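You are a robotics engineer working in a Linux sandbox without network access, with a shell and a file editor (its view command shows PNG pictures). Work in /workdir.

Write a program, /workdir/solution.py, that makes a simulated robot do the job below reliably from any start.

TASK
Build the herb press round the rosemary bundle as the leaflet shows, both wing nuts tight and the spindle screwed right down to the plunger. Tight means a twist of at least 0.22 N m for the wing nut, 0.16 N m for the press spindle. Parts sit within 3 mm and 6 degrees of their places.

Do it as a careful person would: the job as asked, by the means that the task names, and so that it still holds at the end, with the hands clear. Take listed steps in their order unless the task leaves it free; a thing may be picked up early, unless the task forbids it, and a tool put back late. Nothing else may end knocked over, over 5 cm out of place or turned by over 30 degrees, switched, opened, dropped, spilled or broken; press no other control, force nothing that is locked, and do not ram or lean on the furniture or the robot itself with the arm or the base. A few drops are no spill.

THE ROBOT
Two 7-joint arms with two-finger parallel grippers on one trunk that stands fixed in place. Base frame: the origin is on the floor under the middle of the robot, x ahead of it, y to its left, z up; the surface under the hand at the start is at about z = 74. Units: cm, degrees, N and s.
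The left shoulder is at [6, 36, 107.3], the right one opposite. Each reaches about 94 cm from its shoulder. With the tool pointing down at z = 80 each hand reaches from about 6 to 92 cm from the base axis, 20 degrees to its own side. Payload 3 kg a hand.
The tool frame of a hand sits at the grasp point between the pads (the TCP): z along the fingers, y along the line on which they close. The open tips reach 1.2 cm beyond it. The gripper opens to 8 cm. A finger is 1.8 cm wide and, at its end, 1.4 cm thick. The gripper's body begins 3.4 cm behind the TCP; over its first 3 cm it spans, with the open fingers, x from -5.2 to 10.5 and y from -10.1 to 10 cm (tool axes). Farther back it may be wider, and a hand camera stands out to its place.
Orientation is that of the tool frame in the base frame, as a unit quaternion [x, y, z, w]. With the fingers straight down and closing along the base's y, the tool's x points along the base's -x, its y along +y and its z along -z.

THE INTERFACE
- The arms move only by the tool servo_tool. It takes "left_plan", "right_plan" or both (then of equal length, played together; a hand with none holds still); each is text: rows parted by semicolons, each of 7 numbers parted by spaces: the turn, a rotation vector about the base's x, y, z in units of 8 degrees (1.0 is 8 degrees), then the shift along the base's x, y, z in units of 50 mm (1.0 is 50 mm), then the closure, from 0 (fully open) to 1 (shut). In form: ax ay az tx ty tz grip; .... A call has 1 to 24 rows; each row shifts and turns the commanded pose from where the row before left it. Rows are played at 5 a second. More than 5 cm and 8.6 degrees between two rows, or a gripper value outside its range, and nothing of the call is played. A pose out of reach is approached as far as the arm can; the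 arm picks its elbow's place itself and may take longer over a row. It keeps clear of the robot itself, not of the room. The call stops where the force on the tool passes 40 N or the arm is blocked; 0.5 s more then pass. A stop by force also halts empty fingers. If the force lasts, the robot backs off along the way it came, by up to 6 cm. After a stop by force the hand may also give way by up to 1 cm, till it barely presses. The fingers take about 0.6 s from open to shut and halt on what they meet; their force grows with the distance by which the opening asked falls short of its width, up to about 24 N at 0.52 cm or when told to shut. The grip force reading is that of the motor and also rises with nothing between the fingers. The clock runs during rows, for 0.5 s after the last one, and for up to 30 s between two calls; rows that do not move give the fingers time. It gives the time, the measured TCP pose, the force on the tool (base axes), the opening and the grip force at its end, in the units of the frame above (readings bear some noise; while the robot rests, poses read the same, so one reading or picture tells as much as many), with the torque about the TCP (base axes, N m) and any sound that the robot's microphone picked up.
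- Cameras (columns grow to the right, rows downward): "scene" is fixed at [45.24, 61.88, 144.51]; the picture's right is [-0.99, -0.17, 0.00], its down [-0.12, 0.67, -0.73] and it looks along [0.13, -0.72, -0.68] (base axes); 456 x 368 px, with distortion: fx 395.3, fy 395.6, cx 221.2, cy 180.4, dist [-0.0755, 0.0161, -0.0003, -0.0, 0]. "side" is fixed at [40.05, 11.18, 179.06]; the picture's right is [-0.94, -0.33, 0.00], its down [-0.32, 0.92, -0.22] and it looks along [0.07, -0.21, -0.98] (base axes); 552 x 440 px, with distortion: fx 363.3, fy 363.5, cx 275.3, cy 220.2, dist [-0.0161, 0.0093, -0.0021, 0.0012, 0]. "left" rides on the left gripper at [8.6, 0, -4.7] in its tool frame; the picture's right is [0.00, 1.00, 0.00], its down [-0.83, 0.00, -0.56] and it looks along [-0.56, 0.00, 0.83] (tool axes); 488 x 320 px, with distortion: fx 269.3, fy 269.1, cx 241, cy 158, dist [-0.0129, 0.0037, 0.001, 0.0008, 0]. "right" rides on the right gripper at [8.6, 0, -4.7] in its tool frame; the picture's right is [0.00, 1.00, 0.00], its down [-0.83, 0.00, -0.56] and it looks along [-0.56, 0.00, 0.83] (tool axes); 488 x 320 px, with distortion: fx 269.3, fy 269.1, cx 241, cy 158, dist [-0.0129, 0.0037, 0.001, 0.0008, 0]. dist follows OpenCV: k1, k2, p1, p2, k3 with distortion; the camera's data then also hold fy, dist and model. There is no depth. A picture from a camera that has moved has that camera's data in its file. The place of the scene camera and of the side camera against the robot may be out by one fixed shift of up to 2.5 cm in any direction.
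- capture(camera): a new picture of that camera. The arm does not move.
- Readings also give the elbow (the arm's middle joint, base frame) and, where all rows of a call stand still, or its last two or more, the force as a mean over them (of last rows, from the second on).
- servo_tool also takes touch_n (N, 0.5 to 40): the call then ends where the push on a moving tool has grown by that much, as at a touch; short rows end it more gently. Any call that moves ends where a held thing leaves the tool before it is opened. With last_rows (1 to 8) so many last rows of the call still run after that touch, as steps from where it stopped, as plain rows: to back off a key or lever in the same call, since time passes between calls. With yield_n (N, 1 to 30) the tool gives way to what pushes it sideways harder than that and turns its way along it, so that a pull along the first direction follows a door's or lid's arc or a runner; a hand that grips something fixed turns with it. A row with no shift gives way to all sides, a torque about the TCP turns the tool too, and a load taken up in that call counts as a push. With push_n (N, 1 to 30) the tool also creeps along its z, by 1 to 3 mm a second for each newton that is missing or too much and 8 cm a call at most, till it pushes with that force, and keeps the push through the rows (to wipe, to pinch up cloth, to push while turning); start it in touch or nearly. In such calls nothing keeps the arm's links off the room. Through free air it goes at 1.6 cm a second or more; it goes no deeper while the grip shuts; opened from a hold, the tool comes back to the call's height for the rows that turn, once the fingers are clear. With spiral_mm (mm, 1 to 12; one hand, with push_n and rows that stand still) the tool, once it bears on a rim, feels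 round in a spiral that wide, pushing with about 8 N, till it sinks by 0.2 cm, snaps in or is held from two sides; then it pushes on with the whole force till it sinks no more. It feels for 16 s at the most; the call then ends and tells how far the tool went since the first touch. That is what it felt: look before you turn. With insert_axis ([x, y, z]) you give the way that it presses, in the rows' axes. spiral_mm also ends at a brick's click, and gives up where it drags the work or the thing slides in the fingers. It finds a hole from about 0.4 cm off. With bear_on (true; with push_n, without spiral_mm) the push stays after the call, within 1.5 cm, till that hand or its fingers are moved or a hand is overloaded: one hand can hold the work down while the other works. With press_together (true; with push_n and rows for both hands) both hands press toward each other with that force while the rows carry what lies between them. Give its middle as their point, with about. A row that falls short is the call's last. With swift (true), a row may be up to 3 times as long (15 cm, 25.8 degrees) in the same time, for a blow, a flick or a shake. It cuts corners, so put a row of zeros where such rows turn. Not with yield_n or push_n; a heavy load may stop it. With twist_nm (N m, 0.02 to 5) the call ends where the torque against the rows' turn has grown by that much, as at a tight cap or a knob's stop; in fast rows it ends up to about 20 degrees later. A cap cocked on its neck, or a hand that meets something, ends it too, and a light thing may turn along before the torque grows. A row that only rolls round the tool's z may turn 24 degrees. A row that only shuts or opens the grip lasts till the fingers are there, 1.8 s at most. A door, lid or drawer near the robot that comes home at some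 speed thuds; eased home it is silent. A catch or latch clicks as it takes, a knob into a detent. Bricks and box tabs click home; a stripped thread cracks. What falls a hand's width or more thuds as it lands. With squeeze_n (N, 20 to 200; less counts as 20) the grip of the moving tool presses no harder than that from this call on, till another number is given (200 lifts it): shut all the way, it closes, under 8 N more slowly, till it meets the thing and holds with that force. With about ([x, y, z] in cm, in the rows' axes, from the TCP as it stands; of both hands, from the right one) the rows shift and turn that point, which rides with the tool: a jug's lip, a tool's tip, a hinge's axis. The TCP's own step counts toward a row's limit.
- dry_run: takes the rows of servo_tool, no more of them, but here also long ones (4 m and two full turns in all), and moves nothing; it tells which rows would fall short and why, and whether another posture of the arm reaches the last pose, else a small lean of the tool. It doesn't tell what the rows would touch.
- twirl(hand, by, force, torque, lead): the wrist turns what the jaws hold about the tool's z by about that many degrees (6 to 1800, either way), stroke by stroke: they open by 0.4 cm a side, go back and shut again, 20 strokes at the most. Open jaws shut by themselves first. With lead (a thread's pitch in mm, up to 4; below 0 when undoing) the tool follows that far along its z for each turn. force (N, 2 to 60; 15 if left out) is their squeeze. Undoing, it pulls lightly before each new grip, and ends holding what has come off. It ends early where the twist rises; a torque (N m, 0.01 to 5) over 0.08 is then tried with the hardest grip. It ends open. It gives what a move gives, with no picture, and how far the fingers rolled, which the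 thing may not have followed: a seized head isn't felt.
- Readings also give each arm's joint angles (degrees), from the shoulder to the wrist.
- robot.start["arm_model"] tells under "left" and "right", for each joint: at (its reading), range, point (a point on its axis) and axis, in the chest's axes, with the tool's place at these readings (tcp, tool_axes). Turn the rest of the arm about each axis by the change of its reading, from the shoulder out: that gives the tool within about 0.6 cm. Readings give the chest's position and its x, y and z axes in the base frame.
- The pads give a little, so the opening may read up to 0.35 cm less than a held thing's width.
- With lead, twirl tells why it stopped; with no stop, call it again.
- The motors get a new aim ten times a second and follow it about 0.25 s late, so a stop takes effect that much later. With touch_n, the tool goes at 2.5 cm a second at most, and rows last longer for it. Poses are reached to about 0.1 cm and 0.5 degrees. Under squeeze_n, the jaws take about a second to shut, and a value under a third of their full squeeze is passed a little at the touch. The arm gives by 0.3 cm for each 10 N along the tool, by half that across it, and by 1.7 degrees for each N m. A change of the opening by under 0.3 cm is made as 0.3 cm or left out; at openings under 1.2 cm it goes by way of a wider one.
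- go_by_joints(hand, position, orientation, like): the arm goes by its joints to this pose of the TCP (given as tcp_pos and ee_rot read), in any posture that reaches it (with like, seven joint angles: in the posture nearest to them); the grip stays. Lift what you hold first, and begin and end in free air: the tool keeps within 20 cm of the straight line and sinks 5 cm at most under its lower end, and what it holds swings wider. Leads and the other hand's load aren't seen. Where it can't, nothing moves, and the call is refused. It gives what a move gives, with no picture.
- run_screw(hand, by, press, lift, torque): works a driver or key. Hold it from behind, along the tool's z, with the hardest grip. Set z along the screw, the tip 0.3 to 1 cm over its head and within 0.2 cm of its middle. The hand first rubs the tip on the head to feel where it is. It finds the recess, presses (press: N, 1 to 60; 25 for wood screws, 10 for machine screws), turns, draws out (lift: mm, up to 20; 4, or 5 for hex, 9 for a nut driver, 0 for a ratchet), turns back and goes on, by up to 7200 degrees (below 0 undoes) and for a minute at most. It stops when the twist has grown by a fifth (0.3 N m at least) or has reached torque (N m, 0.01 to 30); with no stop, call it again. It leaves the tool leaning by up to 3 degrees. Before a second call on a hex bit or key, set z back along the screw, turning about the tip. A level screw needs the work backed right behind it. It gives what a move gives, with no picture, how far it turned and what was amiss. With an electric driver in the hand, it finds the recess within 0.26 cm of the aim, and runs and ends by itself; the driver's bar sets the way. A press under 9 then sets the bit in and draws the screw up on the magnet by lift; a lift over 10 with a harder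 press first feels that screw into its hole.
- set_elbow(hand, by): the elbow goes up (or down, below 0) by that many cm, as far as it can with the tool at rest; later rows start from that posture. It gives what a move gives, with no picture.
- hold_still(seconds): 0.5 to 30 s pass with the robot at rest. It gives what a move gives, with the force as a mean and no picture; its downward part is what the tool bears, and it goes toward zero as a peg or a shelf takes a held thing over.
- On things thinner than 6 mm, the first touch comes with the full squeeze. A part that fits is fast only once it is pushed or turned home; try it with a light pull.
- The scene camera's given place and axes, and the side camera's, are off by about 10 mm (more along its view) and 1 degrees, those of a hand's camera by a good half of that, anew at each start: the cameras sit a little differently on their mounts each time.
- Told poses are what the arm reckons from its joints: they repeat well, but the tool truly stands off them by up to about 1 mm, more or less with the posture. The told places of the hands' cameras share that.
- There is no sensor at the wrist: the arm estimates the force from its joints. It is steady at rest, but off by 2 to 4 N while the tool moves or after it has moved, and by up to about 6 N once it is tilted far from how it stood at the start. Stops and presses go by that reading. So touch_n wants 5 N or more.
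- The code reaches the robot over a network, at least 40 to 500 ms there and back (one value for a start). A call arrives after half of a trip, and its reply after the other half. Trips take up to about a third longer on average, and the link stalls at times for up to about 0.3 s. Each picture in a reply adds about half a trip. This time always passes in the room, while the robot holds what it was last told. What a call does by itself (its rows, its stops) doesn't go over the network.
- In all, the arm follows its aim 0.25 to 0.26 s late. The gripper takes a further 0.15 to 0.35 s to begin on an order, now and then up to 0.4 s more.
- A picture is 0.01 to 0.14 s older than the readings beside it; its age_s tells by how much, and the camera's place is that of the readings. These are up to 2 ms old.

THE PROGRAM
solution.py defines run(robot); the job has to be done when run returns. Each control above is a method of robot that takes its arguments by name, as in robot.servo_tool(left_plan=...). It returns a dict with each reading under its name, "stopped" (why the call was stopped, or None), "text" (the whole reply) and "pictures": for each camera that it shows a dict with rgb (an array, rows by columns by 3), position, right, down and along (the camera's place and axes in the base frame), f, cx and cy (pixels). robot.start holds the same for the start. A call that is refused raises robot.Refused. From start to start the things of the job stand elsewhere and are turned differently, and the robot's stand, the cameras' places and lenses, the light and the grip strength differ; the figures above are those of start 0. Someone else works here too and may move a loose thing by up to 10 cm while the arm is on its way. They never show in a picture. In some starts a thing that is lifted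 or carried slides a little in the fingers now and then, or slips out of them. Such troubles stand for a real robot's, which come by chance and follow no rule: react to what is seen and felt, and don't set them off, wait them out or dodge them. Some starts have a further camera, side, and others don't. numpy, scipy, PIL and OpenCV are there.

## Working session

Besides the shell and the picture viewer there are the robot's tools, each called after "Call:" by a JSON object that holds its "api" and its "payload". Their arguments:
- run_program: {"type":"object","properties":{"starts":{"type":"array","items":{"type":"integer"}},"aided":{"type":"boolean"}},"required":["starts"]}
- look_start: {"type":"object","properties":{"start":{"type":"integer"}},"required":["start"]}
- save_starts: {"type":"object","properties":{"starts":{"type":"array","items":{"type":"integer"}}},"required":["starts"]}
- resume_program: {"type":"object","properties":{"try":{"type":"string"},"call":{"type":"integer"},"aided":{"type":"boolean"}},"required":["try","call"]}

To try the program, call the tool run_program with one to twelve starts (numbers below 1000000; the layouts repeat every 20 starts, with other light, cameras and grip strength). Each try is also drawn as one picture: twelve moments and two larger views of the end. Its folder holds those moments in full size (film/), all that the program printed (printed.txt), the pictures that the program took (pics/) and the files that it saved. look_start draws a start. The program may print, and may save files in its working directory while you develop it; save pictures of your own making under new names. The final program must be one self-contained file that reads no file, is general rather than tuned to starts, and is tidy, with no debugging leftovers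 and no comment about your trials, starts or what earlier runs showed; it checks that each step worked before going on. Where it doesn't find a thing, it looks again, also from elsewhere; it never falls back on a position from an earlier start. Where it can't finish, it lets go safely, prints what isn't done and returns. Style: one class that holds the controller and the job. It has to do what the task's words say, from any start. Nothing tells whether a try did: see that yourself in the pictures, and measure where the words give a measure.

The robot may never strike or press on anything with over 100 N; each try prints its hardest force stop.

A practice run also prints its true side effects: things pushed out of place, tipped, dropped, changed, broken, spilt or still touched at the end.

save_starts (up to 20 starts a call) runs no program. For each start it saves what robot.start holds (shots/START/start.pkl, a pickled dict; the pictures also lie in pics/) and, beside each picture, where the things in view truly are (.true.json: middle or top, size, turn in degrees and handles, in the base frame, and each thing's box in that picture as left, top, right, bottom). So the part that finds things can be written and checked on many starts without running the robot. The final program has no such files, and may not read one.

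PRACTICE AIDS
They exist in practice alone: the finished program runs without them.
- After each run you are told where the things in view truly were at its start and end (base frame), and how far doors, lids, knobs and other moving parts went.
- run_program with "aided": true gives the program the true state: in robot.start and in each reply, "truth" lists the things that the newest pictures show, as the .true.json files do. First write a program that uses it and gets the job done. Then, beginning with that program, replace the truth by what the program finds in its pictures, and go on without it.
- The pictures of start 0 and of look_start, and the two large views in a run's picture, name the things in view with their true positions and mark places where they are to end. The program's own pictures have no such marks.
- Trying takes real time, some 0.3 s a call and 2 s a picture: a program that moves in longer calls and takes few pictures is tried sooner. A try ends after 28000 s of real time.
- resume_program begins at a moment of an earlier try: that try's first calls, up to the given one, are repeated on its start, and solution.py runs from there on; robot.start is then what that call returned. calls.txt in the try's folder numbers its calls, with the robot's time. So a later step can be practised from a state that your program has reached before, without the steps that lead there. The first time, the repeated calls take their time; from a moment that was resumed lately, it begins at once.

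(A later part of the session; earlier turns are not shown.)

```bash
cd /workdir && cat src/35_search.py
```

```text
def describe(view, white):
    """Adds to a view its maps: of what the fingers leave free, of the edges' directions and of the likeness to each colour."""
    height, width = view.image.shape[:2]
    pixels = np.mgrid[:width:4, :height:4].T
    ways = apply(CAMERA, 30 * rays(view, pixels.reshape(-1, 2)))
    free = ~hidden(view.fingers, ways, CAMERA[:3, 3], grow=0.3).reshape(pixels.shape[:2])
    view.free = np.pad(np.kron(free, np.ones((4, 4)))[2:height - 2, 2:width - 2], 2).astype(np.float32)
    dx, dy = (cv2.Sobel(view.image, -1, *order, scale=0.125) / (view.image + 25) for order in ((1, 0), (0, 1)))
    xx, yy, xy = (dx * dx).sum(axis=2), (dy * dy).sum(axis=2), (dx * dy).sum(axis=2)
    field = np.dstack([xx - yy, 2 * xy, xx + yy]) * (view.free / (xx + yy + 0.04 ** 2))[..., None]
    view.fields = [cv2.GaussianBlur(field[..., :2], (0, 0), blur)[::2, ::2].copy() for blur in (2.5, 7)]
    shades, wide = tints(view.image, white), cv2.GaussianBlur(field, (0, 0), 4)
    likeness = {name: np.exp(-0.5 * (((shades - np.float32(mean)) / np.float32(spread)) ** 2).sum(axis=2))
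                for name, (mean, spread) in COLOURS.items()}
    busy = np.clip((wide[..., 2] - np.hypot(wide[..., 0], wide[..., 1])) / 0.15, 0, 1)
    background = tints(cv2.resize(cv2.medianBlur(np.uint8(view.image[::2, ::2]), 21), (width, height)), white)
    distinct = np.clip(np.linalg.norm((shades - background) / (0.09, 0.14, 0.22), axis=2) - 0.25, 0, 1)
    likeness["glinting"] = np.sqrt(busy * distinct) * (0.3 + 0.7 * likeness["steel"])
    likeness["mirroring"] = np.maximum(likeness["steel"], 0.25 + 0.35 * busy)
    view.likeness = {name: np.uint8(255 * like + 0.5) for name, like in likeness.items()}


def without(view, parts):
    """A copy of a view in whose maps the known parts are blanked out, but for the flat ones that others may lie on."""
    free = np.ones(view.image.shape[:2], np.float32)
    for part in parts:
        for s in part.solids[2 if part.kind == "base" else 1 if part.kind in FLOORS else 0:]:
            pixels, depth = project(view, apply(part.pose, s.points))
            if depth.min() > 3:
                cv2.fillConvexPoly(free, cv2.convexHull(pixels.round().astype(np.int32)), 0)
    return changed(view, free=view.free * cv2.erode(free, np.ones((5, 5))))


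def thinned(count, most):
    return np.unique((np.arange(most) * 0.618034 % 1 * count).astype(int))[:count]


def look_scores(part, turn, spots, views, coarse=False):
    """How well the part, so turned and with its middle at each of the spots, meets the pictures' edges and colours."""
    edges, colours = np.zeros((2, len(spots), 2))
    skins = [(s.colour, s.skin[thinned(len(s.skin), 1 + 30 // len(part.solids))]) for s in part.solids]
    tiles = np.unique(np.floor((spots[:, :2] - spots[:, :2].min(axis=0)) / 14) @ [100, 1], return_inverse=True)[1]
    for tile in range(tiles.max() + 1):
        chosen = np.nonzero(tiles == tile)[0]
        middle = spots[chosen].mean(axis=0)
        at, shifts = pose(middle - turn @ part.middle, turn), (spots[chosen] - middle)[:, None]
        for view in views:
            pixel, depth = project(view, middle)
            margin = view.focal[0] * (part.radius + np.abs(shifts).max()) / max(depth, 1)
            if not 3 < depth < 62 or (np.abs(pixel - view.centre) > view.centre + margin).any():
                continue
            points, tangents = contour(part.solids, apply(inverse(at), view.eye[:3, 3]))
            if not len(points):
                continue
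            some = thinned(len(points), 64)
            world = apply(at, points[some])
            du, dv = unit(project(view, world + 0.02 * tangents[some] @ turn.T)[0] - project(view, world)[0]).T
            pixels = project(view, world + shifts)[0]
            field, free = sample(view.fields[1 if coarse or depth < 14 else 0], pixels / 2), sample(view.free, pixels)
            met = field[..., 0] * (dv * dv - du * du) - field[..., 1] * 2 * du * dv
            edges[chosen] += np.mean([free * met, free], axis=2).T
            for colour, skin in skins:
                pixels = project(view, apply(at, skin) + shifts)[0]
                free = sample(view.free, pixels)
                colours[chosen] += np.mean([free * sample(view.likeness[colour], pixels) / 255, free], axis=2).T / len(skins)
    least = min(0.6 * len(views), 1.2 + 0.25 * len(views)) or 1
    return edges[:, 0] / np.maximum(edges[:, 1], least), colours[:, 0] / np.maximum(colours[:, 1], least)


def ground(places, floors):
    """The height of the table, or of a flat thing on it, at each place."""
    height = np.full(places.shape[:-1], TABLE)
    for floor in floors:
        plate, local = floor.solids[0], (places[..., :2] - floor.pose[:2, 3]) @ floor.pose[:2, :2]
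        height[(np.abs(local) < plate.outline.max(axis=0)).all(axis=-1)] = TABLE + plate.z1
    return height


def resting(part, turn, places, floors):
    """Where the middle of a part, so turned, comes to rest at each place."""
    points = (part.cloud - part.middle) @ turn.T
    points = points[points[:, 2] < points[:, 2].min() + 1.7]
    points = np.vstack([points[thinned(len(points), 80)], points[points[:, 2].argmin()]])
    return np.column_stack([places, (ground(places[:, None] + points[:, :2], floors) - points[:, 2]).max(axis=1)])


def grid(low, high, step):
    """Points that fill a box of any dimension."""
    return np.mgrid[tuple(slice(a, b + 1e-6, step) for a, b in zip(low, high))].reshape(len(low), -1).T


def overlap(part, others):
    """The share of a part that lies within the table or within other things that are known to be there."""
    points = apply(part.pose, part.cloud[thinned(len(part.cloud), 150)])
    inside = points[:, 2] < TABLE - 0.3
    for other in others:
        if other.score > LIKELY and np.linalg.norm(centre(other) - centre(part)) < other.radius + part.radius:
            own = apply(inverse(other.pose), points)
            inside |= hidden(other.solids, own, own + 0.01 * Z, grow=-0.2)
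    return inside.mean()


def rate(part, views, slack, others, **how):
    """Fits a part to the views and gives it a score, near 1 where its edges and colours are all there and it has room."""
    share = fit_pose(part, views, slack, others, **how)
    colour = look_scores(part, part.pose[:3, :3], centre(part)[None], views)[1][0]
    part.score = share / FULL_SHARE * min(1, colour / 0.3) * np.clip(1.2 - 4 * overlap(part, others), 0, 1)
    return part.score


def best_fit(part, choices, views, others, slack=(1, 1, 0.4, 10, 10, 10), count=4, **how):
    """A copy of the part at the best of many poses, given as pairs of an orientation and spots for its middle."""
    options = []
    for turn, spots in choices:
        edges, colours = look_scores(part, turn, spots, views)
        merit = edges * (colours + 0.2)
        options.append((merit.max(), pose(spots[merit.argmax()] - turn @ part.middle, turn)))
    trials = [changed(part, pose=at) for _, at in sorted(options, key=lambda option: -option[0])[:count]]
    for keep in (1 + count // 5, 1):
        trials = sorted(trials, key=lambda trial: -rate(trial, views, slack, others, **how))[:keep]
    return trials[0]


def search(kind, views, area, others, tries=8):
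    """The likeliest poses of a kind of part that rests within an area, as parts with a score, the best first."""
    part, stances, found = make_part(kind, np.eye(4)), STANCES[kind], []
    floors = [other for other in others if other.kind in FLOORS and kind not in FLOORS]
    blanked = [without(view, others) for view in views]
    large = part.radius > 8
    places = grid(*area, 1.5 if large else 0.8)
    rough = np.zeros(len(places))
    for turn in stances.rough:
        edges, colours = look_scores(part, turn, resting(part, turn, places, floors), blanked, large)
        rough = np.maximum(rough, (np.maximum(edges, 0) + stances.lenience) * colours)
    while not found or (len(found) < tries and rough.max() > 0 and found[-1].score <= SURE):
        place = places[rough.argmax()]
        rough[np.linalg.norm(places - place, axis=1) < 2.5] = 0
        near = grid(place - 2.4, place + 2.4, 0.6) if part.radius > 4 else grid(place - 1.2, place + 1.2, 0.4)
        nearest = np.argsort([np.linalg.norm(view.eye[:3, 3] - [*place, TABLE]) for view in views])
        seeing = [k for k in nearest if in_sight(views[k], np.array([[*place, TABLE + 2]]))[0]][:6]
        choices = [(turn, resting(part, turn, near, floors)) for turn in stances.all]
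        found.append(best_fit(part, choices, [blanked[k] for k in seeing], others))
        found[-1].views = [views[k] for k in seeing]
    return sorted(found, key=lambda trial: -trial.score)


def right_way_round(board, views):
    """The pose of a board, turned by half a turn if its stand is seen better that way."""
    poses = [board.pose @ pose(turn=Z * flip) for flip in (0, 180)]
    return max(poses, key=lambda at: fit_pose(make_part("stand", at, board.solids[1:2]), views, (0.2, 0.2, 0.1, 1, 1, 2)))


def slid(part, view, slides):
    """A copy of a held part, moved down the pads by the one of the slides that the picture shows best."""
    down, trials = -unit(Z - view.tool[:3, 1] * view.tool[2, 1]), []
    for by in slides:
        trial = changed(part, pose=shifted(part.pose, down * by))
        trial.score = fit_pose(trial, [view], (0.05, 0.05, 0.12, 0.2, 0.3, 1.5), (), view.tool, (2, 1.5, 1)) / FULL_SHARE
        points, tangents = visible_edges(view, trial, ())
        if len(points):
            match = match_edges(view, trial.pose, points, tangents, 1)
            across = np.abs(unit(match.pull) @ down)
            trials.append((trial, (match.met - 0.3) @ across, across.sum(), 0.04 * by if by > 0 else -0.15 * by))
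    most = max([5] + [count for _, _, count, _ in trials])
    return max(trials, key=lambda t: 0.5 * t[0].score + t[1] / most - t[3], default=[changed(part, score=0)])[0]


def swung(part, view, anyhow):
    """A copy of a held part at the best of the poses to which it may have swung, or tumbled anyhow, between the pads."""
    tool, held = view.tool, inverse(view.tool) @ part.pose
    swings = [pose(turn=[0, y, z]) for y in range(-48, 49, 8) for z in ((0, -20, 20, -40, 40) if anyhow else (0,))]
    rolls = [pose(turn=Z * roll) for roll in (range(0, 180, 20) if anyhow else (0,))]
    slides = grid((-1.5, 0, -0.9), (1.5, 0, 1.5), 0.3) @ tool[:3, :3].T
    poses = [tool @ swing @ held @ roll for swing in swings for roll in rolls]
    return best_fit(part, [(at[:3, :3], apply(at, part.middle) + slides) for at in poses], [view], (), LOOSE[anyhow], 6, axes=tool)


def find_leaflet(cloud, behind):
    """The leaflet, a card that stands like a tent behind some x, from the points seen in space."""
    cloud = cloud[(cloud[:, 2] > TABLE + 2) & (cloud[:, 0] > behind)]
    cloud = cloud[thinned(len(cloud), 600)]
    votes = [(0, 0.0, behind + 8, [-60, 60])]
    for yaw in range(-30, 31):
        depth = cloud @ heading(yaw) - (cloud[:, 2] - TABLE) * LEAFLET.slope
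        close = np.abs(depth - depth[:, None]) < 0.5
        if len(cloud) and close.sum(axis=1).max() > 8:
            k = close.sum(axis=1).argmax()
            low, high = np.percentile(cloud[close[k]] @ heading(yaw + 90), [4, 96])
            votes.append((close[k].sum(), yaw, depth[k], [min(low, high - LEAFLET.width), max(high, low + LEAFLET.width)]))
    _, yaw, depth, (low, high) = max(votes)
    section = LEAFLET.height * np.array([(0, 0), (2 * LEAFLET.slope, 0), (LEAFLET.slope, 1)])
    card = solid("white", section, -high, -low, place=pose(turn=X * 90), gap=1.0)
    return changed(make_part("leaflet", pose(TABLE * Z + (depth - 0.7) * heading(yaw), Z * yaw), [card]), score=1.0)


def spun(step, span=360, tilts=(0,), rolls=(0,)):
    """Orientations: rolled about the part's own axis, tilted about its x axis and then turned about the upright."""
    return [(pose(turn=Z * yaw) @ pose(turn=X * tilt) @ pose(turn=Z * roll))[:3, :3]
            for yaw in np.arange(0, span, step) for tilt in tilts for roll in rolls]


def round_stances(*fallen, span=360):
    upright = [np.eye(3)]
    return Record(rough=upright + spun(span / 6, span, fallen), lenience=0.05,
                  all=upright + spun(45, tilts=[14]) + spun(12, span, fallen))


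FULL_SHARE = 0.7
SURE, FAIR, LIKELY = 0.8, 0.66, 0.45
LOOSE = {False: (0.25, 0.05, 0.25, 1.5, 6, 1.5), True: (0.3, 0.15, 0.3, 10, 10, 10)}
FLOORS = ("left board", "right board", "base")
LEAFLET = Record(width=42, height=26.5, slope=0.364)
STANCES = {
    "left board": Record(rough=spun(8, 180), all=spun(3, 180), lenience=0.02),
    "right board": Record(rough=spun(8, 180), all=spun(3, 360), lenience=0.02),
    "base": Record(rough=spun(20, 180), all=spun(6, 180), lenience=0.1),
    "pan": round_stances(),
    "disc": round_stances(),
    "tube": round_stances(90, span=180),
    "bundle": round_stances(90, span=180),
    "plunger": round_stances(116),
    "sleeve": round_stances(90, span=180),
    "crossbar": Record(rough=spun(15, 180), all=spun(6, 180, tilts=[-90, -20, 0, 20, 90]), lenience=0.1),
    "nut": Record(rough=spun(90, tilts=[90]), lenience=0.3,
                  all=spun(20, 180) + spun(20, tilts=[90], rolls=[-54, -18, 0, 18, 54]) + spun(20, tilts=[123])),
    "spindle": Record(rough=spun(30, tilts=[75]), all=spun(15, 60) + spun(12, tilts=[70, 79], rolls=[-20, 0, 20]), lenience=0.1),
}
```

```bash
cd /workdir && sed -n 1,380p src/40_press.py
```

```text
class HerbPress:
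    """Finds the parts with the hand cameras and builds the press with both arms."""

    def __init__(self, robot):
        self.robot, self.now = robot, robot.start
        self.aim = {hand: self.measured(hand) for hand in HANDS}
        self.closure = {hand: 0.0 for hand in HANDS}
        self.bias, self.mounts, self.white = {}, {}, {}
        self.parts, self.load, self.working = [], None, None
        self.setbacks, self.snags, self.undone = Counter(), [], list(ORDER)

    # Moving

    def call(self, control, **arguments):
        reply = getattr(self.robot, control)(**arguments)
        self.now = {**self.now, **reply}
        return reply

    def measured(self, hand):
        return pose(self.now[f"{hand}_tcp_pos"], Rotation.from_quat(self.now[f"{hand}_ee_rot"]).as_matrix())

    def width(self, hand):
        return self.now[f"{hand}_gripper_width"]

    def snagged(self):
        """Tells whether the arm has met something in the last call."""
        return "leant on" in self.now["text"] or "was blocked" in self.now["text"]

    def play(self, paths, **options):
        """Leads each hand along its poses; tells whether all got to their ends."""
        paths = {hand: [self.aim[hand], *path] for hand, path in paths.items()}
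        arrived = True
        for first in range(0, max(map(len, paths.values())) - 1, 24):
            plans = {f"{hand}_plan": plan_text(path[first:first + 25], self.closure[hand]) for hand, path in paths.items()}
            if self.call("servo_tool", **plans, **options)["stopped"] or self.snagged():
                self.snags += [path[-1] for path in paths.values() if self.snagged()]
                arrived = False
                break
        for hand, path in paths.items():
            seen = self.measured(hand)
            arrived = arrived and np.linalg.norm(seen[:3, 3] - path[-1][:3, 3]) < 0.5
            arrived = arrived and np.linalg.norm(turn_between(seen, path[-1])) < 3
            self.aim[hand] = path[-1] if arrived else seen
        return arrived

    def move(self, hand, goal, step=4.5, **options):
        return self.play({hand: leg(hand, self.aim[hand], goal, step)}, **options)

    def back_off(self, hand, by=7.0, **options):
        start = self.aim[hand]
        near, far = (shifted(start, out * way_out(start)) for out in (min(by, 3), by))
        return self.play({hand: leg(hand, start, near, 1.0) + leg(hand, near, far, 2.5)}, **options)

    def set_jaws(self, hand, opening, **options):
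        self.closure[hand] = 1 - opening / 8
        self.call("servo_tool", **{f"{hand}_plan": plan_text([self.aim[hand]] * 2, self.closure[hand])}, **options)

    def room(self, hand, tool, scene):
        """How far the hand at a pose, with its forearm and its load, stays from everything."""
        shapes = [(np.vstack([HAND_BOXES, finger_boxes(8 * (1 - self.closure[hand]))]), tool), (ARM_BOXES, wrist_pose(hand, tool))]
        if self.load and self.load.hand == hand:
            shapes.append((self.load.part.boxes, tool @ self.load.held))
        return min(gaps(boxes, at, scene).min() for boxes, at in shapes)

    def lift_elbow(self, hand):
        """Brings an elbow that has swung aside back up, so that the forearm comes from above."""
        aside = np.cross(unit(outward(hand, self.aim[hand])), self.now[f"{hand}_elbow"] - SHOULDER[hand])[2]
        if abs(aside) > 10 and leaning(self.aim[hand]) < 30:
            with suppress(self.robot.Refused):
                self.call("set_elbow", hand=hand, by=15)

    def travel(self, hand, goal):
        """Goes up, across and down to a pose, no higher than it takes to clear everything.

        A flat pose is reached by way of an upright one, so that the wrist bends the way that keeps it high.
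        """
        self.lift_elbow(hand)
        start, scene = self.aim[hand], self.scene()
        bends = leaning(goal) > 45 and angle_between(start[:3, 2], goal[:3, 2]) > 12
        lowest = max(start[2, 3], goal[2, 3], 88 * bends)
        for height in np.arange(lowest, max(lowest, 108) + 1, 2.0):
            stops = [shifted(tool, Z * (height - tool[2, 3])) for tool in (start, goal)]
            if bends:
                stops.insert(1, hand_down(stops[0][:3, 3], np.mean([wrist_roll(hand, stop)[1] for stop in stops])))
            if all(self.room(hand, tool, scene) > 2.4 for tool in route(hand, stops, 2.5, 12)):
                break
        path = leg(hand, start, stops[0], 3) + route(hand, stops)
        if bends:
            if not self.play({hand: path}) or self.now[f"{hand}_joint angles"][5] < 10:
                self.snags.append(goal)
                return False
            path = []
        path += leg(hand, stops[-1], goal, 2.5)
        return self.play({hand: path}) or (not self.now["stopped"] and not self.snagged() and self.move(hand, goal))

    def take_turn(self, hand):
        """Lets one hand work while the other waits at its side of the table."""
        for other in HANDS:
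            if other != hand and self.working in (other, None):
                self.travel(other, PARKED[other])
        self.working = hand

    def in_reach(self, hand, *tools):
        """Asks the robot whether the hand can go through the poses."""
        self.take_turn(hand)
        path = [self.aim[hand]]
        for tool in tools:
            path += leg(hand, path[-1], tool, 25, 50)
        reply = self.robot.dry_run(**{f"{hand}_plan": plan_text(path[:25], self.closure[hand])})
        return "fall short" not in reply["text"]

    # Seeing

    def part(self, kind):
        return next(part for part in self.parts if part.kind == kind)

    def others(self, *parts):
        return [other for other in self.parts if all(other is not part for part in parts)]

    def floors(self):
        return [part for part in self.parts if part.kind in FLOORS]

    def scene(self, *left_out):
        """Points on all that a hand may not touch."""
        parts = self.others(*left_out, self.load and self.load.part)
        clouds = [apply(part.pose, part.cloud) for part in parts]
        return Record(points=np.vstack(clouds), owners=np.repeat(np.arange(len(clouds)), [len(cloud) for cloud in clouds]),
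                      floors=[part for part in parts if part.kind in FLOORS], snags=self.snags)

    def snap(self, hand):
        return make_view(self.call("capture", camera=hand)["pictures"][hand], hand, self.width(hand))

    def correct(self, view):
        view.tool = shifted(view.tool, -self.bias[view.hand])
        view.eye = view.tool @ self.mounts[view.hand]
        describe(view, self.white[view.hand])
        return view

    def look(self, hand):
        """A picture from where the hand stands; the right board, which slides easily, is followed in it."""
        view = self.correct(self.snap(hand))
        self.aim[hand] = view.tool
        if self.load and self.load.hand == hand:
            self.load.part.pose = view.tool @ self.load.held
        board = self.part("right board")
        trial = changed(board)
        if fit_pose(trial, [view], (0.08, 0.08, 1e-3, 1e-3, 1e-3, 0.3), self.others(board)) > 0.35:
            board.pose = trial.pose
        return view

    def survey(self, take):
        """Pictures of the whole work area from many sides, by both hands at once."""
        self.closure, self.working = dict.fromkeys(HANDS, 0.0), None
        for hand in HANDS:
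            self.move(hand, shifted(self.aim[hand], Z * max(100 - self.aim[hand][2, 3], 0)))
        stops = [{hand: hand_down([50, 30 * SIDE[hand], 106]) for hand in HANDS}]
        for numbers in zip(*SURVEY_ORDER.values()):
            stops.append({})
            for hand, (eye, target, right) in zip(HANDS, (SURVEY[k] for k in numbers)):
                mirror = np.array([1, SIDE[hand], 1])
                stops[-1][hand] = camera_pose(eye * mirror, [*target, TABLE] * mirror, right)
        views = []
        for stop in stops:
            count = max(len(leg(hand, self.aim[hand], stop[hand])) for hand in HANDS)
            self.play({hand: leg(hand, self.aim[hand], stop[hand], count=count) for hand in HANDS})
            views += [take(hand) for hand in HANDS]
        return views

    def first_look(self):
        """Calibrates the hand cameras and finds all parts."""
        offsets = {hand: [] for hand in HANDS}

        def take(hand):
            view = self.snap(hand)
            offsets[hand].append(view.tool[:3, 3] - self.measured(hand)[:3, 3])
            return view

        views, clouds = self.survey(take), []
        for hand in HANDS:
            own = [view for view in views if view.hand == hand]
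            self.bias[hand] = np.mean(offsets[hand], axis=0)
            self.mounts[hand], cloud = calibrate(own)
            self.white[hand] = table_white(own)
            clouds.append(cloud - self.bias[hand])
        views = [self.correct(view) for view in views]
        areas = {"base": ((46, -24), (88, 24)), "left board": ((44, 4), (86, 50)), "right board": ((44, -54), (86, -8))}
        for kind, area in areas.items():
            self.parts.append(search(kind, views, area, self.parts, tries=3 if kind == "base" else 2)[0])
        self.part("right board").pose = right_way_round(self.part("right board"), views)
        fit_mounts(self.parts, views, self.mounts)
        leaflet = find_leaflet(np.vstack(clouds), centre(self.part("base"))[0] + 14)
        for board, kinds in (("left board", ("pan", "disc", "bundle", "plunger", "tube")),
                             ("right board", ("sleeve", "sleeve", "crossbar", "spindle", "nut", "nut"))):
            middle = centre(self.part(board))[:2]
            for kind in kinds:
                self.parts.append(search(kind, views, (middle - 18, middle + 18), self.parts)[0])
        fit_mounts([part for part in self.parts if part.score > 0.6], views, self.mounts)
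        for part in self.parts:
            self.set_upright(part)
            part.score *= 0.6 if part.kind == "nut" else 1

    def set_upright(self, part, height=None):
        """Takes a part that stands nearly upright to stand quite so, at a height if that is known, and fits it anew."""
        height = TABLE if part.kind in FLOORS else height
        if angle_between(part.pose[:3, 2], Z) < 4.5:
            foot = centre(part) - Z * part.middle[2]
            foot[2] = foot[2] if height is None else height
            part.pose = shifted(frame(foot, Z, part.pose[:3, 0]), -part.pose[:3, :2] @ part.middle[:2])
            slack = (0.3, 0.3, 0.3 if height is None else 1e-3, 1e-3, 1e-3, 3)
            fit_pose(part, part.views, slack, self.others(part), reaches=(1.5, 1, 1))

    def look_round(self, point, distance):
        """Pictures of a point from three sides."""
        hand = min(HANDS, key=lambda h: np.linalg.norm(point - SHOULDER[h]) - 12 * (h == self.working))
        self.take_turn(hand)
        self.closure[hand] = 0.0
        azimuth, scene, views = bearing(point - SHOULDER[hand]), self.scene(), []
        for side in (-60, 0, 60):
            options = []
            for further, rise, aside in grid((0, 0, 0), (2, 2, 2), 1).astype(int):
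                slope, way = np.radians((52, 40, 64)[rise]), heading(azimuth + side + (0, -20, 20)[aside])
                tool = camera_pose(point + (distance + 6 * further) * (Z * np.sin(slope) - way * np.cos(slope)), point)
                options.append((pose_cost(hand, tool, 8, scene) + further + 0.2 * (rise + aside), tool))
            cost, tool = min(options, key=lambda option: option[0])
            if np.isfinite(cost) and self.travel(hand, tool):
                views.append(self.look(hand))
        return views

    def look_closer(self, part, others):
        """A copy of the part at the pose that suits close pictures of its place best."""
        middle = centre(part)
        views = self.look_round(middle, 14 + 2.2 * part.radius)
        self.follow_press(views)
        points = self.scene(part).points
        top = points[np.linalg.norm(points[:, :2] - middle[:2], axis=1) < 2.5, 2].max(initial=ground(middle[None], self.floors())[0])
        span, step = (2.4, 0.6) if part.radius > 2.6 else (1.5, 0.5)
        spots = grid([*(middle[:2] - span), TABLE], [*(middle[:2] + span), min(top, middle[2] + 2) + 0.5], step)
        choices = [(turn, np.vstack([middle, spots - Z * ((part.cloud - part.middle) @ turn[2]).min()]))
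                   for turn in [part.pose[:3, :3], *STANCES[part.kind].all]]
        return changed(best_fit(part, choices, views, others, count=4 if part.radius > 2.6 else 12), views=views)

    def find(self, part):
        """Finds a part whose place is in doubt: from close by, then in the surroundings, then on the whole table."""
        others, middle = self.others(part), np.array([*centre(part)[:2], TABLE + 2])
        best = self.look_closer(part, others)
        for wide in (False, True, True):
            if best.score > FAIR:
                break
            views = self.survey(self.look) if wide else self.look_round(middle, 36)
            area = WORK_AREA if wide else (middle[:2] - 14, middle[:2] + 14)
            for guess in search(part.kind, views, area, others)[:4]:
                if best.score <= FAIR and guess.score > 0.3:
                    best = max(best, self.look_closer(guess, others), key=lambda trial: trial.score)
        if best.score <= LIKELY:
            raise RuntimeError(f"the {part.kind} can't be found")
        part.pose, part.views, part.score = best.pose, best.views, 1.0
        self.set_upright(part)

    def confirm(self, part, view):
        """Fits a part to a new view and its earlier ones; tells whether the new view shows it.

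        One view can't tell height from distance, so a part that was put in its place keeps its height and its tilt.
        """
        free = bool(part.views) and not part.mate
        slack = (0.3, 0.3, 0.2, 3, 3, 5) if free else (0.15, 0.15, 1e-3, 1e-3, 1e-3, 5)
        trial, others = changed(part, views=[view] + part.views[:3]), self.others(part)
        fit_pose(trial, trial.views, slack, others)
        if rate(changed(trial), [view], np.multiply(slack, 0.2), others, reaches=(1.5, 1)) < LIKELY:
            return False
        part.pose = trial.pose
        if free:
            part.views = trial.views
            self.set_upright(part)
        return True

    def follow_press(self, views, moved=False):
        """Follows the base, and with it all that is mounted, in new views."""
        members = [self.part("base")] + [part for part in self.parts if part.mate]
        press, others = joined(members), self.others(*members)
        if sum(len(visible_edges(view, press, others)[0]) for view in views) < 80:
            return
        if moved or fit_pose(press, views, (0.1, 0.1, 1e-3, 1e-3, 1e-3, 0.6), others) < 0.3:
            spots = centre(press) + grid((-10, -10, 0), (10, 10, 0), 0.5)
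            choices = [(turn @ press.pose[:3, :3], spots) for turn in spun(3, 3, rolls=range(-24, 25, 3))]
            press = best_fit(press, choices, views, others, (1, 1, 1e-3, 1e-3, 1e-3, 5))
            if press.score < LIKELY:
                return
        change = press.pose @ inverse(members[0].pose)
        for part in members:
            if np.linalg.norm(apply(change, centre(part)) - centre(part)) > 0.15:
                part.views = list(views)
            part.pose = change @ part.pose

    def measure_load(self, view):
        """Finds how the part sits in the fingers, where it may have slid or swung; tells whether it is seen there."""
        part, anyhow = self.load.part, self.load.part.kind in ("nut", "crossbar") and self.load.grip.low
        best = slid(part, view, [0] if anyhow else np.arange(-1, 2.6, 0.25))
        free = changed(best)
        free.score = fit_pose(free, [view], LOOSE[anyhow], (), view.tool) / FULL_SHARE
        trials = [free] if max(best.score, free.score) > SURE else [free, swung(part, view, anyhow)]
        for trial in trials:
            if best.score < 1 and trial.score > best.score + 0.15 + 0.12 * np.linalg.norm(centre(trial) - centre(best)):
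                best = trial
        if best.score > LIKELY and np.linalg.norm(apply(best.pose, part.cloud) - apply(part.pose, part.cloud), axis=1).max() > 0.22:
            part.pose, self.load.held = best.pose, inverse(view.tool) @ best.pose
        return best.score > LIKELY

    # Planning

    def pickups(self, part):
        """The ways to take a part, the best of each grip and hand first."""
        scene, floors, options = self.scene(), self.floors(), []
        for hand in HANDS:
            across = max(-SIDE[hand] * centre(part)[1] - 8, 0) / 4 + 0.3 * (hand != self.working)
            for grip in GRIPS[part.kind]:
                tools = [(yaw, grip_pose(part, grip, yaw, floors)) for yaw in grip.yaws]
                ways = [Record(hand=hand, grip=grip, yaw=yaw, tool=tool,
                               cost=grip.cost + across + pose_cost(hand, tool, grip.opening, scene)
                               + grip.low * leaning(tool) / 25 + self.setbacks[id(part), id(grip)])
                        for yaw, tool in tools]
                options += [way for way in ways if np.isfinite(way.cost)]
        return sorted(options, key=lambda way: way.cost)

    def placements(self, hand, held, opening, target, scene):
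        """The ways to bring a part, so held, to a place, the best first."""
        options, turning = [], target.thread is NUT_THREAD
        for yaw in target.yaws:
            tool = goal_pose(target, yaw, target.drop) @ inverse(held)
            roll, unwound = wrist_roll(hand, tool)
            if not turning or (roll > 40 and tool[2, 2] < -0.96):
                cost = pose_cost(hand, tool, target.opening or opening, scene)
                cost += abs(unwound - wrist_roll(hand, self.aim[hand])[1]) / 400
                if np.isfinite(cost) and stretch(hand, shifted(tool, Z * (target.entry + 1.5))) < REACH:
                    options.append(Record(cost=cost, yaw=yaw, tool=tool))
        return sorted(options, key=lambda way: way.cost)

    def plan(self, part, pickups, target):
        """The best pickup from which the part can go on to the place, or None."""
        scene, onward = self.scene(part), {}
        pickups = [way for way in pickups if not (target and way.grip.rough)]
        for way in pickups:
            key = (way.hand, id(way.grip))
            if key not in onward:
                held = inverse(way.tool) @ part.pose
                onward[key] = self.placements(way.hand, held, way.grip.opening, target, scene) if target else [Record(cost=0)]
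        ways = [(way, onward[way.hand, id(way.grip)]) for way in pickups if onward[way.hand, id(way.grip)]]
        for way, ends in sorted(ways, key=lambda pair: pair[0].cost + pair[1][0].cost)[:10]:
            if self.in_reach(way.hand, shifted(way.tool, 7 * way_out(way.tool)), way.tool):
                if not target or any(self.in_reach(way.hand, shifted(end.tool, 5 * Z), end.tool) for end in ends[:3]):
                    return way
        return None

    def stopovers(self, part):
        """Places where a part can be put to be taken anew: upright, or lying the right way for being raised."""
        stand, axis = self.part("right board"), part.pose[:3, 2]
        if part.kind == "spindle":
            return [place(stand, (8, 3, 3.0), entry=1.3)] + self.handy_spots(part, part.pose)
        if part.kind == "nut":
            corners = [place(stand, (x, y, 4.3), opening=5.0, snug=False) for x in (7.1, 8.9) for y in (2.1, 3.9)]
            return corners + (self.handy_spots(part, frame((0, 0, 0), axis * [1, 1, 0], part.pose[:3, 0])) if axis[2] < 0.7 else [])
        upright = frame((0, 0, 0), Z, part.pose[:3, 0 if abs(part.pose[2, 0]) < 0.7 else 1])
        return [] if part.kind == "sleeve" else self.clear_spots(part, upright)[:3]

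    def handy_spots(self, part, like):
        """A few clear spots, with the yaws at which a lying part can well be taken from there to be raised."""
        grip, scene = RAISING_GRIPS.get(part.kind), self.scene(part)

        def handy(at):
            tool = grip_pose(changed(part, pose=at), grip, 0, scene.floors)
            return abs(wrist_roll("right", tool)[0]) < 100 and pose_cost("right", tool, grip.opening, scene) < 1

        spots = self.clear_spots(part, like) if grip and like[2, 2] < 0.7 else []
        spots = (changed(spot, yaws=[yaw for yaw in spot.yaws if handy(goal_pose(spot, yaw))]) for spot in spots)
        return list(islice((spot for spot in spots if spot.yaws), 3))

    def clear_spots(self, part, like):
        """Places on the boards with room round the part, turned like a pose and then about the upright, the best first."""
        points, turn, yaws, spots = self.scene(part).points, like[:3, :3], range(0, 360, 15), []
```

```bash
cd /workdir && sed -n 380,721p src/40_press.py
```

```text
        points, turn, yaws, spots = self.scene(part).points, like[:3, :3], range(0, 360, 15), []
        tall = cKDTree(points[points[:, 2] > TABLE + BOARD + 0.2, :2])
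        outline = part.cloud[thinned(len(part.cloud), 60)]
        for board in (self.part("left board"), self.part("right board")):
            stance = pose(turn=board.pose[:3, :3].T) @ pose([*(-turn @ part.middle)[:2], -(part.cloud @ turn[2]).min()], turn)
            spreads = np.array([apply(pose(turn=Z * yaw) @ stance, outline) for yaw in yaws])
            for at in grid((-10, -12, BOARD), (10, 12, BOARD), 2.5):
                room = tall.query(apply(board.pose, spreads + at)[..., :2], distance_upper_bound=5)[0].min(axis=1).clip(max=5)
                room *= (np.abs(spreads + at)[..., :2] < board.solids[0].outline.max(axis=0) - 0.3).all(axis=(1, 2))
                free = [yaw for yaw, gap in zip(yaws, room) if gap > 1.5]
                if free:
                    far = np.linalg.norm(apply(board.pose, at) - centre(part)) / 5
                    spots.append((far - room.max(), place(board, at, 0.3, 0.3, yaws=free, snug=False, stance=stance)))
        return [spot for _, spot in sorted(spots, key=lambda pair: pair[0])]

    # Handling

    def grasp(self, part, way):
        """Looks at a part once more, goes down round it and closes the fingers; tells whether they hold it."""
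        hand, grip, expected = way.hand, way.grip, centre(part)
        self.take_turn(hand)
        self.closure[hand] = 1 - grip.opening / 8
        if not self.travel(hand, shifted(way.tool, 7 * way_out(way.tool))):
            return False
        if not self.confirm(part, self.look(hand)):
            part.score = 0
            return False
        if np.linalg.norm(centre(part) - expected) > 0.5:
            return False
        tool = grip_pose(part, grip, way.yaw, self.floors())
        self.move(hand, shifted(tool, 4.5 * way_out(tool)))
        self.move(hand, tool, 0.5, touch_n=9)
        if np.linalg.norm(self.aim[hand][:3, 3] - tool[:3, 3]) < 0.35:
            self.set_jaws(hand, 0, squeeze_n=20 if part.kind == "bundle" else 200)
            if grip.widths[0] < self.width(hand) < grip.widths[1]:
                self.load = Record(part=part, hand=hand, grip=grip, held=inverse(tool) @ part.pose, taken=tool)
                return True
            self.set_jaws(hand, grip.opening)
        self.back_off(hand)
        self.setbacks[id(part), id(grip)] += 1
        part.score = 0
        return False

    def holding(self):
        """Tells whether the load is still in the fingers; if it isn't, its place is in doubt."""
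        load = self.load
        if load and (self.width(load.hand) < load.grip.widths[0] or self.now[f"{load.hand}_finger_force"] < 6):
            load.part.pose, load.part.score, self.load = self.aim[load.hand] @ load.held, 0, None
        return self.load is not None

    def release(self):
        """Opens the fingers where they are and draws back; the part's place is then in doubt."""
        load, self.load = self.load, None
        self.set_jaws(load.hand, load.grip.opening)
        load.part.pose, load.part.score = self.aim[load.hand] @ load.held, 0
        self.back_off(load.hand)

    def pick(self, part, way):
        """Takes a part and lifts it, unless it turns out to be fast; tells whether it is held."""
        if not self.grasp(part, way):
            return False
        self.back_off(way.hand, 6, touch_n=15)
        if self.holding() and self.now["stopped"]:
            self.move(way.hand, self.load.taken, 0.5, touch_n=20)
            self.release()
            self.setbacks[id(part), id(way.grip)] += 1
        if self.holding():
            self.measure_load(self.look(way.hand))
        return self.holding()

    def lower(self, hand, bottom, entry):
        """Goes straight down to just below a height or to a touch, slowly where one is expected."""
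        start, heights = self.aim[hand], [self.aim[hand][2, 3]]
        while heights[-1] > bottom - 0.15:
            wary = min(abs(heights[-1] - entry), abs(heights[-1] - bottom)) < 0.8
            heights.append(max(heights[-1] - (0.15 if wary else 0.45), bottom - 0.15))
        self.play({hand: [shifted(start, Z * (z - start[2, 3])) for z in heights[1:]]}, touch_n=6)
        self.aim[hand] = shifted(start, Z * (self.measured(hand)[2, 3] - start[2, 3]))

    def insert(self, hand, tool, target, taps):
        """Lowers the load into its place, tapping round for the opening where it meets a rim; tells whether it went in."""
        bottom, entry = tool[2, 3], tool[2, 3] - target.drop + target.entry
        enough = max(bottom + (0.25 if target.snug else 0.6), entry - 0.6)
        for aside in taps:
            self.move(hand, shifted(tool, aside + Z * (entry + 0.6 - bottom)), 0.4, touch_n=8)
            for _ in range(2):
                if self.holding() and not self.snagged() and self.aim[hand][2, 3] > bottom + 0.25:
                    self.lower(hand, bottom - (0.4 if target.thread else 0), entry)
            if not self.holding() or self.snagged() or not enough < self.aim[hand][2, 3] < entry + 0.4:
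                break
        return self.holding() and self.aim[hand][2, 3] <= enough

    def feel_in(self, hand):
        """Presses the load down and circles with it till it sits in its hole."""
        still = plan_text([self.aim[hand]] * 4, self.closure[hand])
        self.call("servo_tool", **{f"{hand}_plan": still}, push_n=8, spiral_mm=4, insert_axis=[0, 0, -1])
        self.aim[hand] = self.measured(hand)

    def put(self, target):
        """Brings the load to a place and lowers it there; tells whether it arrived. The fingers stay shut."""
        hand, part, hover = self.load.hand, self.load.part, Z * (target.entry - target.drop + 2.5)
        for attempt in range(4):
            ways = self.placements(hand, self.load.held, self.load.grip.opening, target, self.scene())
            way = next((way for way in ways[:6] if self.in_reach(hand, shifted(way.tool, hover), way.tool)), None)
            if not way:
                return False
            arrived = self.travel(hand, shifted(way.tool, hover))
            view = self.look(hand)
            if not self.holding() or not self.measure_load(view):
                return False
            self.follow_press([view])
            if attempt and target.mate.mate:
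                self.confirm(target.mate, view)
            tool = goal_pose(target, way.yaw, target.drop) @ inverse(self.load.held)
            if arrived and np.linalg.norm(tool[:3, 3] - way.tool[:3, 3]) < 1.8 and np.linalg.norm(turn_between(tool, way.tool)) < 8:
                self.move(hand, shifted(tool, hover), 0.6)
                if self.insert(hand, tool, target, TAPS[:5 if attempt and target.snug else 1]):
                    part.pose, part.views = goal_pose(target, way.yaw), []
                    if target.thread is SPINDLE_THREAD:
                        self.feel_in(hand)
                    return True
                if not self.holding():
                    return False
                self.move(hand, shifted(self.aim[hand], Z * max(tool[2, 3] + hover[2] - self.aim[hand][2, 3], 1)), 1.0)
        return False

    def let_go(self, target):
        """Opens the fingers, draws back and looks whether the part has stayed."""
        hand, part = self.load.hand, self.load.part
        self.set_jaws(hand, target.opening or self.load.grip.opening)
        self.load = None
        self.back_off(hand)
        self.closure[hand] = 0.0
        self.set_jaws(hand, 8)
        view = self.look(hand)
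        self.follow_press([view])
        part.score = float(self.confirm(part, view) and (not target.snug or self.is_at(part, target)))

    def set_down(self):
        """Puts the load on a clear spot: at a stopover if that can be done, else turned as it hangs, else by touch alone."""
        hand, part = self.load.hand, self.load.part
        part.pose = shifted(self.load.taken, (self.aim[hand] - self.load.taken)[:3, 3]) @ self.load.held
        spots = self.handy_spots(part, part.pose) + self.clear_spots(part, part.pose)[:3]
        for target in ([] if self.load.grip.rough else self.stopovers(part)) + spots:
            if self.holding() and self.put(target):
                self.let_go(target)
        if self.holding():
            spot = goal_pose(spots[0])[:3, 3] if spots else centre(self.part(f"{hand} board"))
            self.travel(hand, hand_down(spot + Z * (2 * part.radius + 2), swing_twist(self.aim[hand])[1]))
            self.lower(hand, spot[2] + 1.4, spot[2] + 2.5)
            self.release()

    def is_at(self, part, target):
        """Tells whether a part sits in its place; one on a thread may still lean, or may have gone down some way."""
        goal = goal_pose(target)
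        aside, above = np.linalg.norm((centre(part) - apply(goal, part.middle))[:2]), (part.pose - goal)[2, 3]
        lean = angle_between(part.pose[:3, 2], Z)
        if target.thread:
            return aside < 0.6 and lean < 15 and -0.4 - target.thread.depth < above < 0.5
        askew = min(abs(wrap(bearing(part.pose[:, 0]) - bearing(goal[:, 0]) - yaw)) for yaw in target.yaws)
        return aside < 0.3 and lean < 5 and -0.4 < above < 0.3 and askew < 8

    def carry(self, part, target):
        """Takes a part to its place, or to a stopover where it can't go there at once."""
        pickups = self.pickups(part)
        for goal in [target, *self.stopovers(part), None]:
            way = self.plan(part, pickups, goal)
            if way:
                break
        else:
            part.score = 0
            self.setbacks[id(part)] += 1
            if self.setbacks[id(part)] > 2:
                raise RuntimeError(f"no hand can get at the {part.kind}")
            return
        if not self.pick(part, way):
            return
        if goal and self.put(goal):
            if goal.thread is not NUT_THREAD:
                self.let_go(goal)
        elif self.holding():
            self.set_down()

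    def install(self, part, target):
        """Works on a part until it sits in its place, and is seated and tight if it has a thread."""
        tight, depth = not target.thread, target.thread.depth if target.thread else 0
        for _ in range(14):
            if part.score < SURE:
                self.find(part)
            goal = goal_pose(target, above=-depth)
            if not self.is_at(part, target):
                self.carry(part, target)
            elif not tight or (part.pose - goal)[2, 3] > 0.3:
                tight = self.screw_down(part, target)
            else:
                part.mate = target.mate
                self.set_upright(part, goal[2, 3])
                off = (goal - part.pose)[:3, 3] * [1, 1, 0]
                part.pose = shifted(part.pose, unit(off) * min(np.linalg.norm(off), 0.12))
                return
        raise RuntimeError(f"the {part.kind} won't go into its place")

    def stroke(self, thread, angle, step, **options):
        """Turns the load clockwise by an angle, or to where the wrist's range ends; tells whether nothing stopped it."""
        hand, part = self.load.hand, self.load.part
        start, axis = self.aim[hand], part.pose[:3, 3]
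        angle = np.clip(wrist_roll(hand, start)[0] + ROLL - 5, 0, angle)
        angles = np.linspace(0, angle, int(angle / step) + 2)[1:]
        self.play({hand: [shifted(turned(start, -Z * a, axis), -Z * 1.3 * thread.pitch * a / 360) for a in angles]}, **options)
        angle = wrist_roll(hand, start)[0] - wrist_roll(hand, self.aim[hand])[0]
        part.pose = shifted(part.pose, -Z * thread.pitch * angle / 360)
        return not self.now["stopped"]

    def wrench(self, hand):
        """The force on a hand, and the torque about the upright."""
        return np.array([*self.now[f"{hand}_ft_force"], self.now[f"{hand}_moment"][2]])

    def screw_down(self, part, target):
        """Screws a part down, stroke by stroke; tells whether it has borne well over the twist asked."""
        thread, seated, tight = target.thread, goal_pose(target)[2, 3] - target.thread.depth, False
        if not self.load:
            way = self.plan(part, [way for way in self.pickups(part) if way.grip.lean == 0], None)
            if not way or not self.grasp(part, way):
                return False
        hand, height = self.load.hand, self.load.grip.tool[2, 3]
        self.move(hand, hand_down(part.pose[:3, 3] + Z * height, swing_twist(self.aim[hand])[1]), 0.3)
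        idle = self.wrench(hand)
        for count in range(int(3 * thread.depth / thread.pitch) + 8):
            fast = count > 0 and part.pose[2, 3] - seated > 0.7 * thread.pitch + 0.1 + 0.1 * thread.depth
            if not self.stroke(thread, 360, 20 if fast else 8, twist_nm=0.55 if fast else thread.torque + 0.2):
                for _ in range(9):
                    self.stroke(thread, 3.5, 8)
                    if (self.wrench(hand) - idle)[3] > thread.torque + 0.25:
                        break
            if not self.holding():
                break
            strained = self.wrench(hand)
            self.set_jaws(hand, thread.opening)
            strain = strained - self.wrench(hand)
            tight = strain[3] > thread.torque + 0.12
            if tight:
                break
            part.pose = shifted(part.pose, [*np.clip(0.012 * strain[:2], -0.15, 0.15), max(seated - part.pose[2, 3], 0)])
            roll, yaw = wrist_roll(hand, self.aim[hand])
            back = 0 if roll > 45 - ROLL else (ROLL - roll) // thread.flats * thread.flats
            level = hand_down(part.pose[:3, 3] + Z * height, yaw)
            self.play({hand: [level] + [turned(level, Z * a, level[:3, 3]) for a in np.linspace(0, back, int(back / 23) + 2)[1:]]})
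            idle = self.wrench(hand)
            self.set_jaws(hand, 0)
        self.set_jaws(hand, thread.opening)
        self.load, part.score = None, 0
        self.back_off(hand)
        return tight

    def wanted_shift(self):
        """The best free slide of the base: the left hand has to reach its middle, the right one both rods and the last parts.

        The ring and the rods stay behind the boards' front, and so well over the table.
        """
        base, scene = self.part("base"), self.scene(self.part("base"))
        spots = [("left", base.pose[:3, 3])] + [("right", apply(base.pose, X * x)) for x in (-ROD_SPREAD, ROD_SPREAD)]
        front = min(apply(board.pose, board.cloud)[:, 0].min() for board in self.others(base) if board.kind in FLOORS)
        plate, *works = (apply(base.pose, s.points)[:, 0].min() - front for s in base.solids)
        bar = apply(base.pose, np.outer(np.linspace(-9, 9, 7), X))
        late = np.array([centre(part) for part in self.parts if part.kind in ("nut", "spindle", "crossbar")])

        def drawback(shift):
            excess = max(np.linalg.norm((spot + shift - SHOULDER[hand])[:2]) for hand, spot in spots) - 77
            crowding = 14 - np.linalg.norm(late[:, None] - bar - shift, axis=2).min()
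            return 4 * max(excess, 0) + 1.5 * max(crowding, 0) + 0.5 * max(-3 - plate - shift[0], 0) + np.linalg.norm(shift)

        nearest = gaps(base.boxes[:1], base.pose, scene)[:-1]
        for shift in sorted(grid((-20, -10, 0), (0, 10, 0), 1), key=drawback):
            path = [shifted(base.pose, shift * share) for share in np.linspace(0, 1, 6)[1:]]
            if min(works) + shift[0] > -1.5 or shift[0] == 0:
                if all((gaps(base.boxes[:1], at, scene)[:-1] >= np.minimum(nearest - 0.01, 1.0)).all() for at in path):
                    return shift
        return np.zeros(3)

    def bring_base_near(self):
        """Slides the base, pinched by its ring, to where both hands can work on it."""
        base = self.part("base")
        for _ in range(4):
            if base.score < LIKELY:
                self.find(base)
            shift, scene = self.wanted_shift(), self.scene(base)
            if np.linalg.norm(shift) < 1.5:
                return
            shift = shift + unit(shift)
            ways = [way for way in self.pickups(base)
                    if all(np.isfinite(pose_cost(way.hand, shifted(way.tool, shift * share), 2, scene)) for share in (0.33, 0.66, 1))]
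            way = self.plan(base, ways, None)
            if way and self.grasp(base, way):
                hand, start = way.hand, self.aim[way.hand]
                self.play({hand: [shifted(start, Z * 0.1)] + leg(hand, shifted(start, Z * 0.1), shifted(start, shift + Z * 0.1), 0.8)})
                base.pose, self.load = shifted(base.pose, (self.aim[hand] - start)[:3, 3] * [1, 1, 0]), None
                self.set_jaws(hand, 2)
                self.back_off(hand)
                self.follow_press(self.look_round(base.pose[:3, 3] + 4 * Z, 30), moved=True)

    # The job

    def places(self):
        """Where the parts go, in the leaflet's order."""
        base, part, rods = self.part("base"), self.part, (-ROD_SPREAD, ROD_SPREAD)
        return [place(base, (0, 0, 1.6), entry=0.5),
                place(part("pan"), (0, 0, 0.4), entry=1.1, drop=0.3, opening=6.5),
                place(part("disc"), (0, 0, 1.2), entry=0.9, opening=6.6),
                place(part("tube"), (0, 0, 0), entry=6, drop=3.7),
                place(part("tube"), (0, 0, 5), entry=1, drop=0.1),
                *[place(base, (x, 0, 1.6), entry=13.4, drop=1.8) for x in rods],
                place(base, (0, 0, 12.6), entry=2.4, yaws=BOTH_WAYS),
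                *[place(base, (x, 0, 14.8), entry=0.2, thread=NUT_THREAD) for x in rods],
                place(part("crossbar"), (0, 0, 1.6), entry=0.2, thread=SPINDLE_THREAD)]

    def build(self):
        self.first_look()
        self.bring_base_near()
        for kind, target in zip(ORDER, self.places()):
            loose = [part for part in self.parts if part.kind == kind and not part.mate]
            self.install(max(loose, key=lambda part: part.score + 0.2 * part.pose[2, 2]), target)
            self.undone.pop(0)

    def finish(self):
        """Puts any load down and takes both hands away."""
        if self.holding():
            self.set_down()
        for hand in HANDS:
            self.travel(hand, PARKED[hand])


def run(robot):
    press = HerbPress(robot)
    for stage in (press.build, press.finish):
        try:
            stage()
        except Exception as trouble:
            print(f"Stopped: {trouble}.")
    if press.undone:
        print(f"Not fitted: {', '.join(press.undone)}.")
    else:
        print("The press is built, with both wing nuts and the spindle tight.")
```

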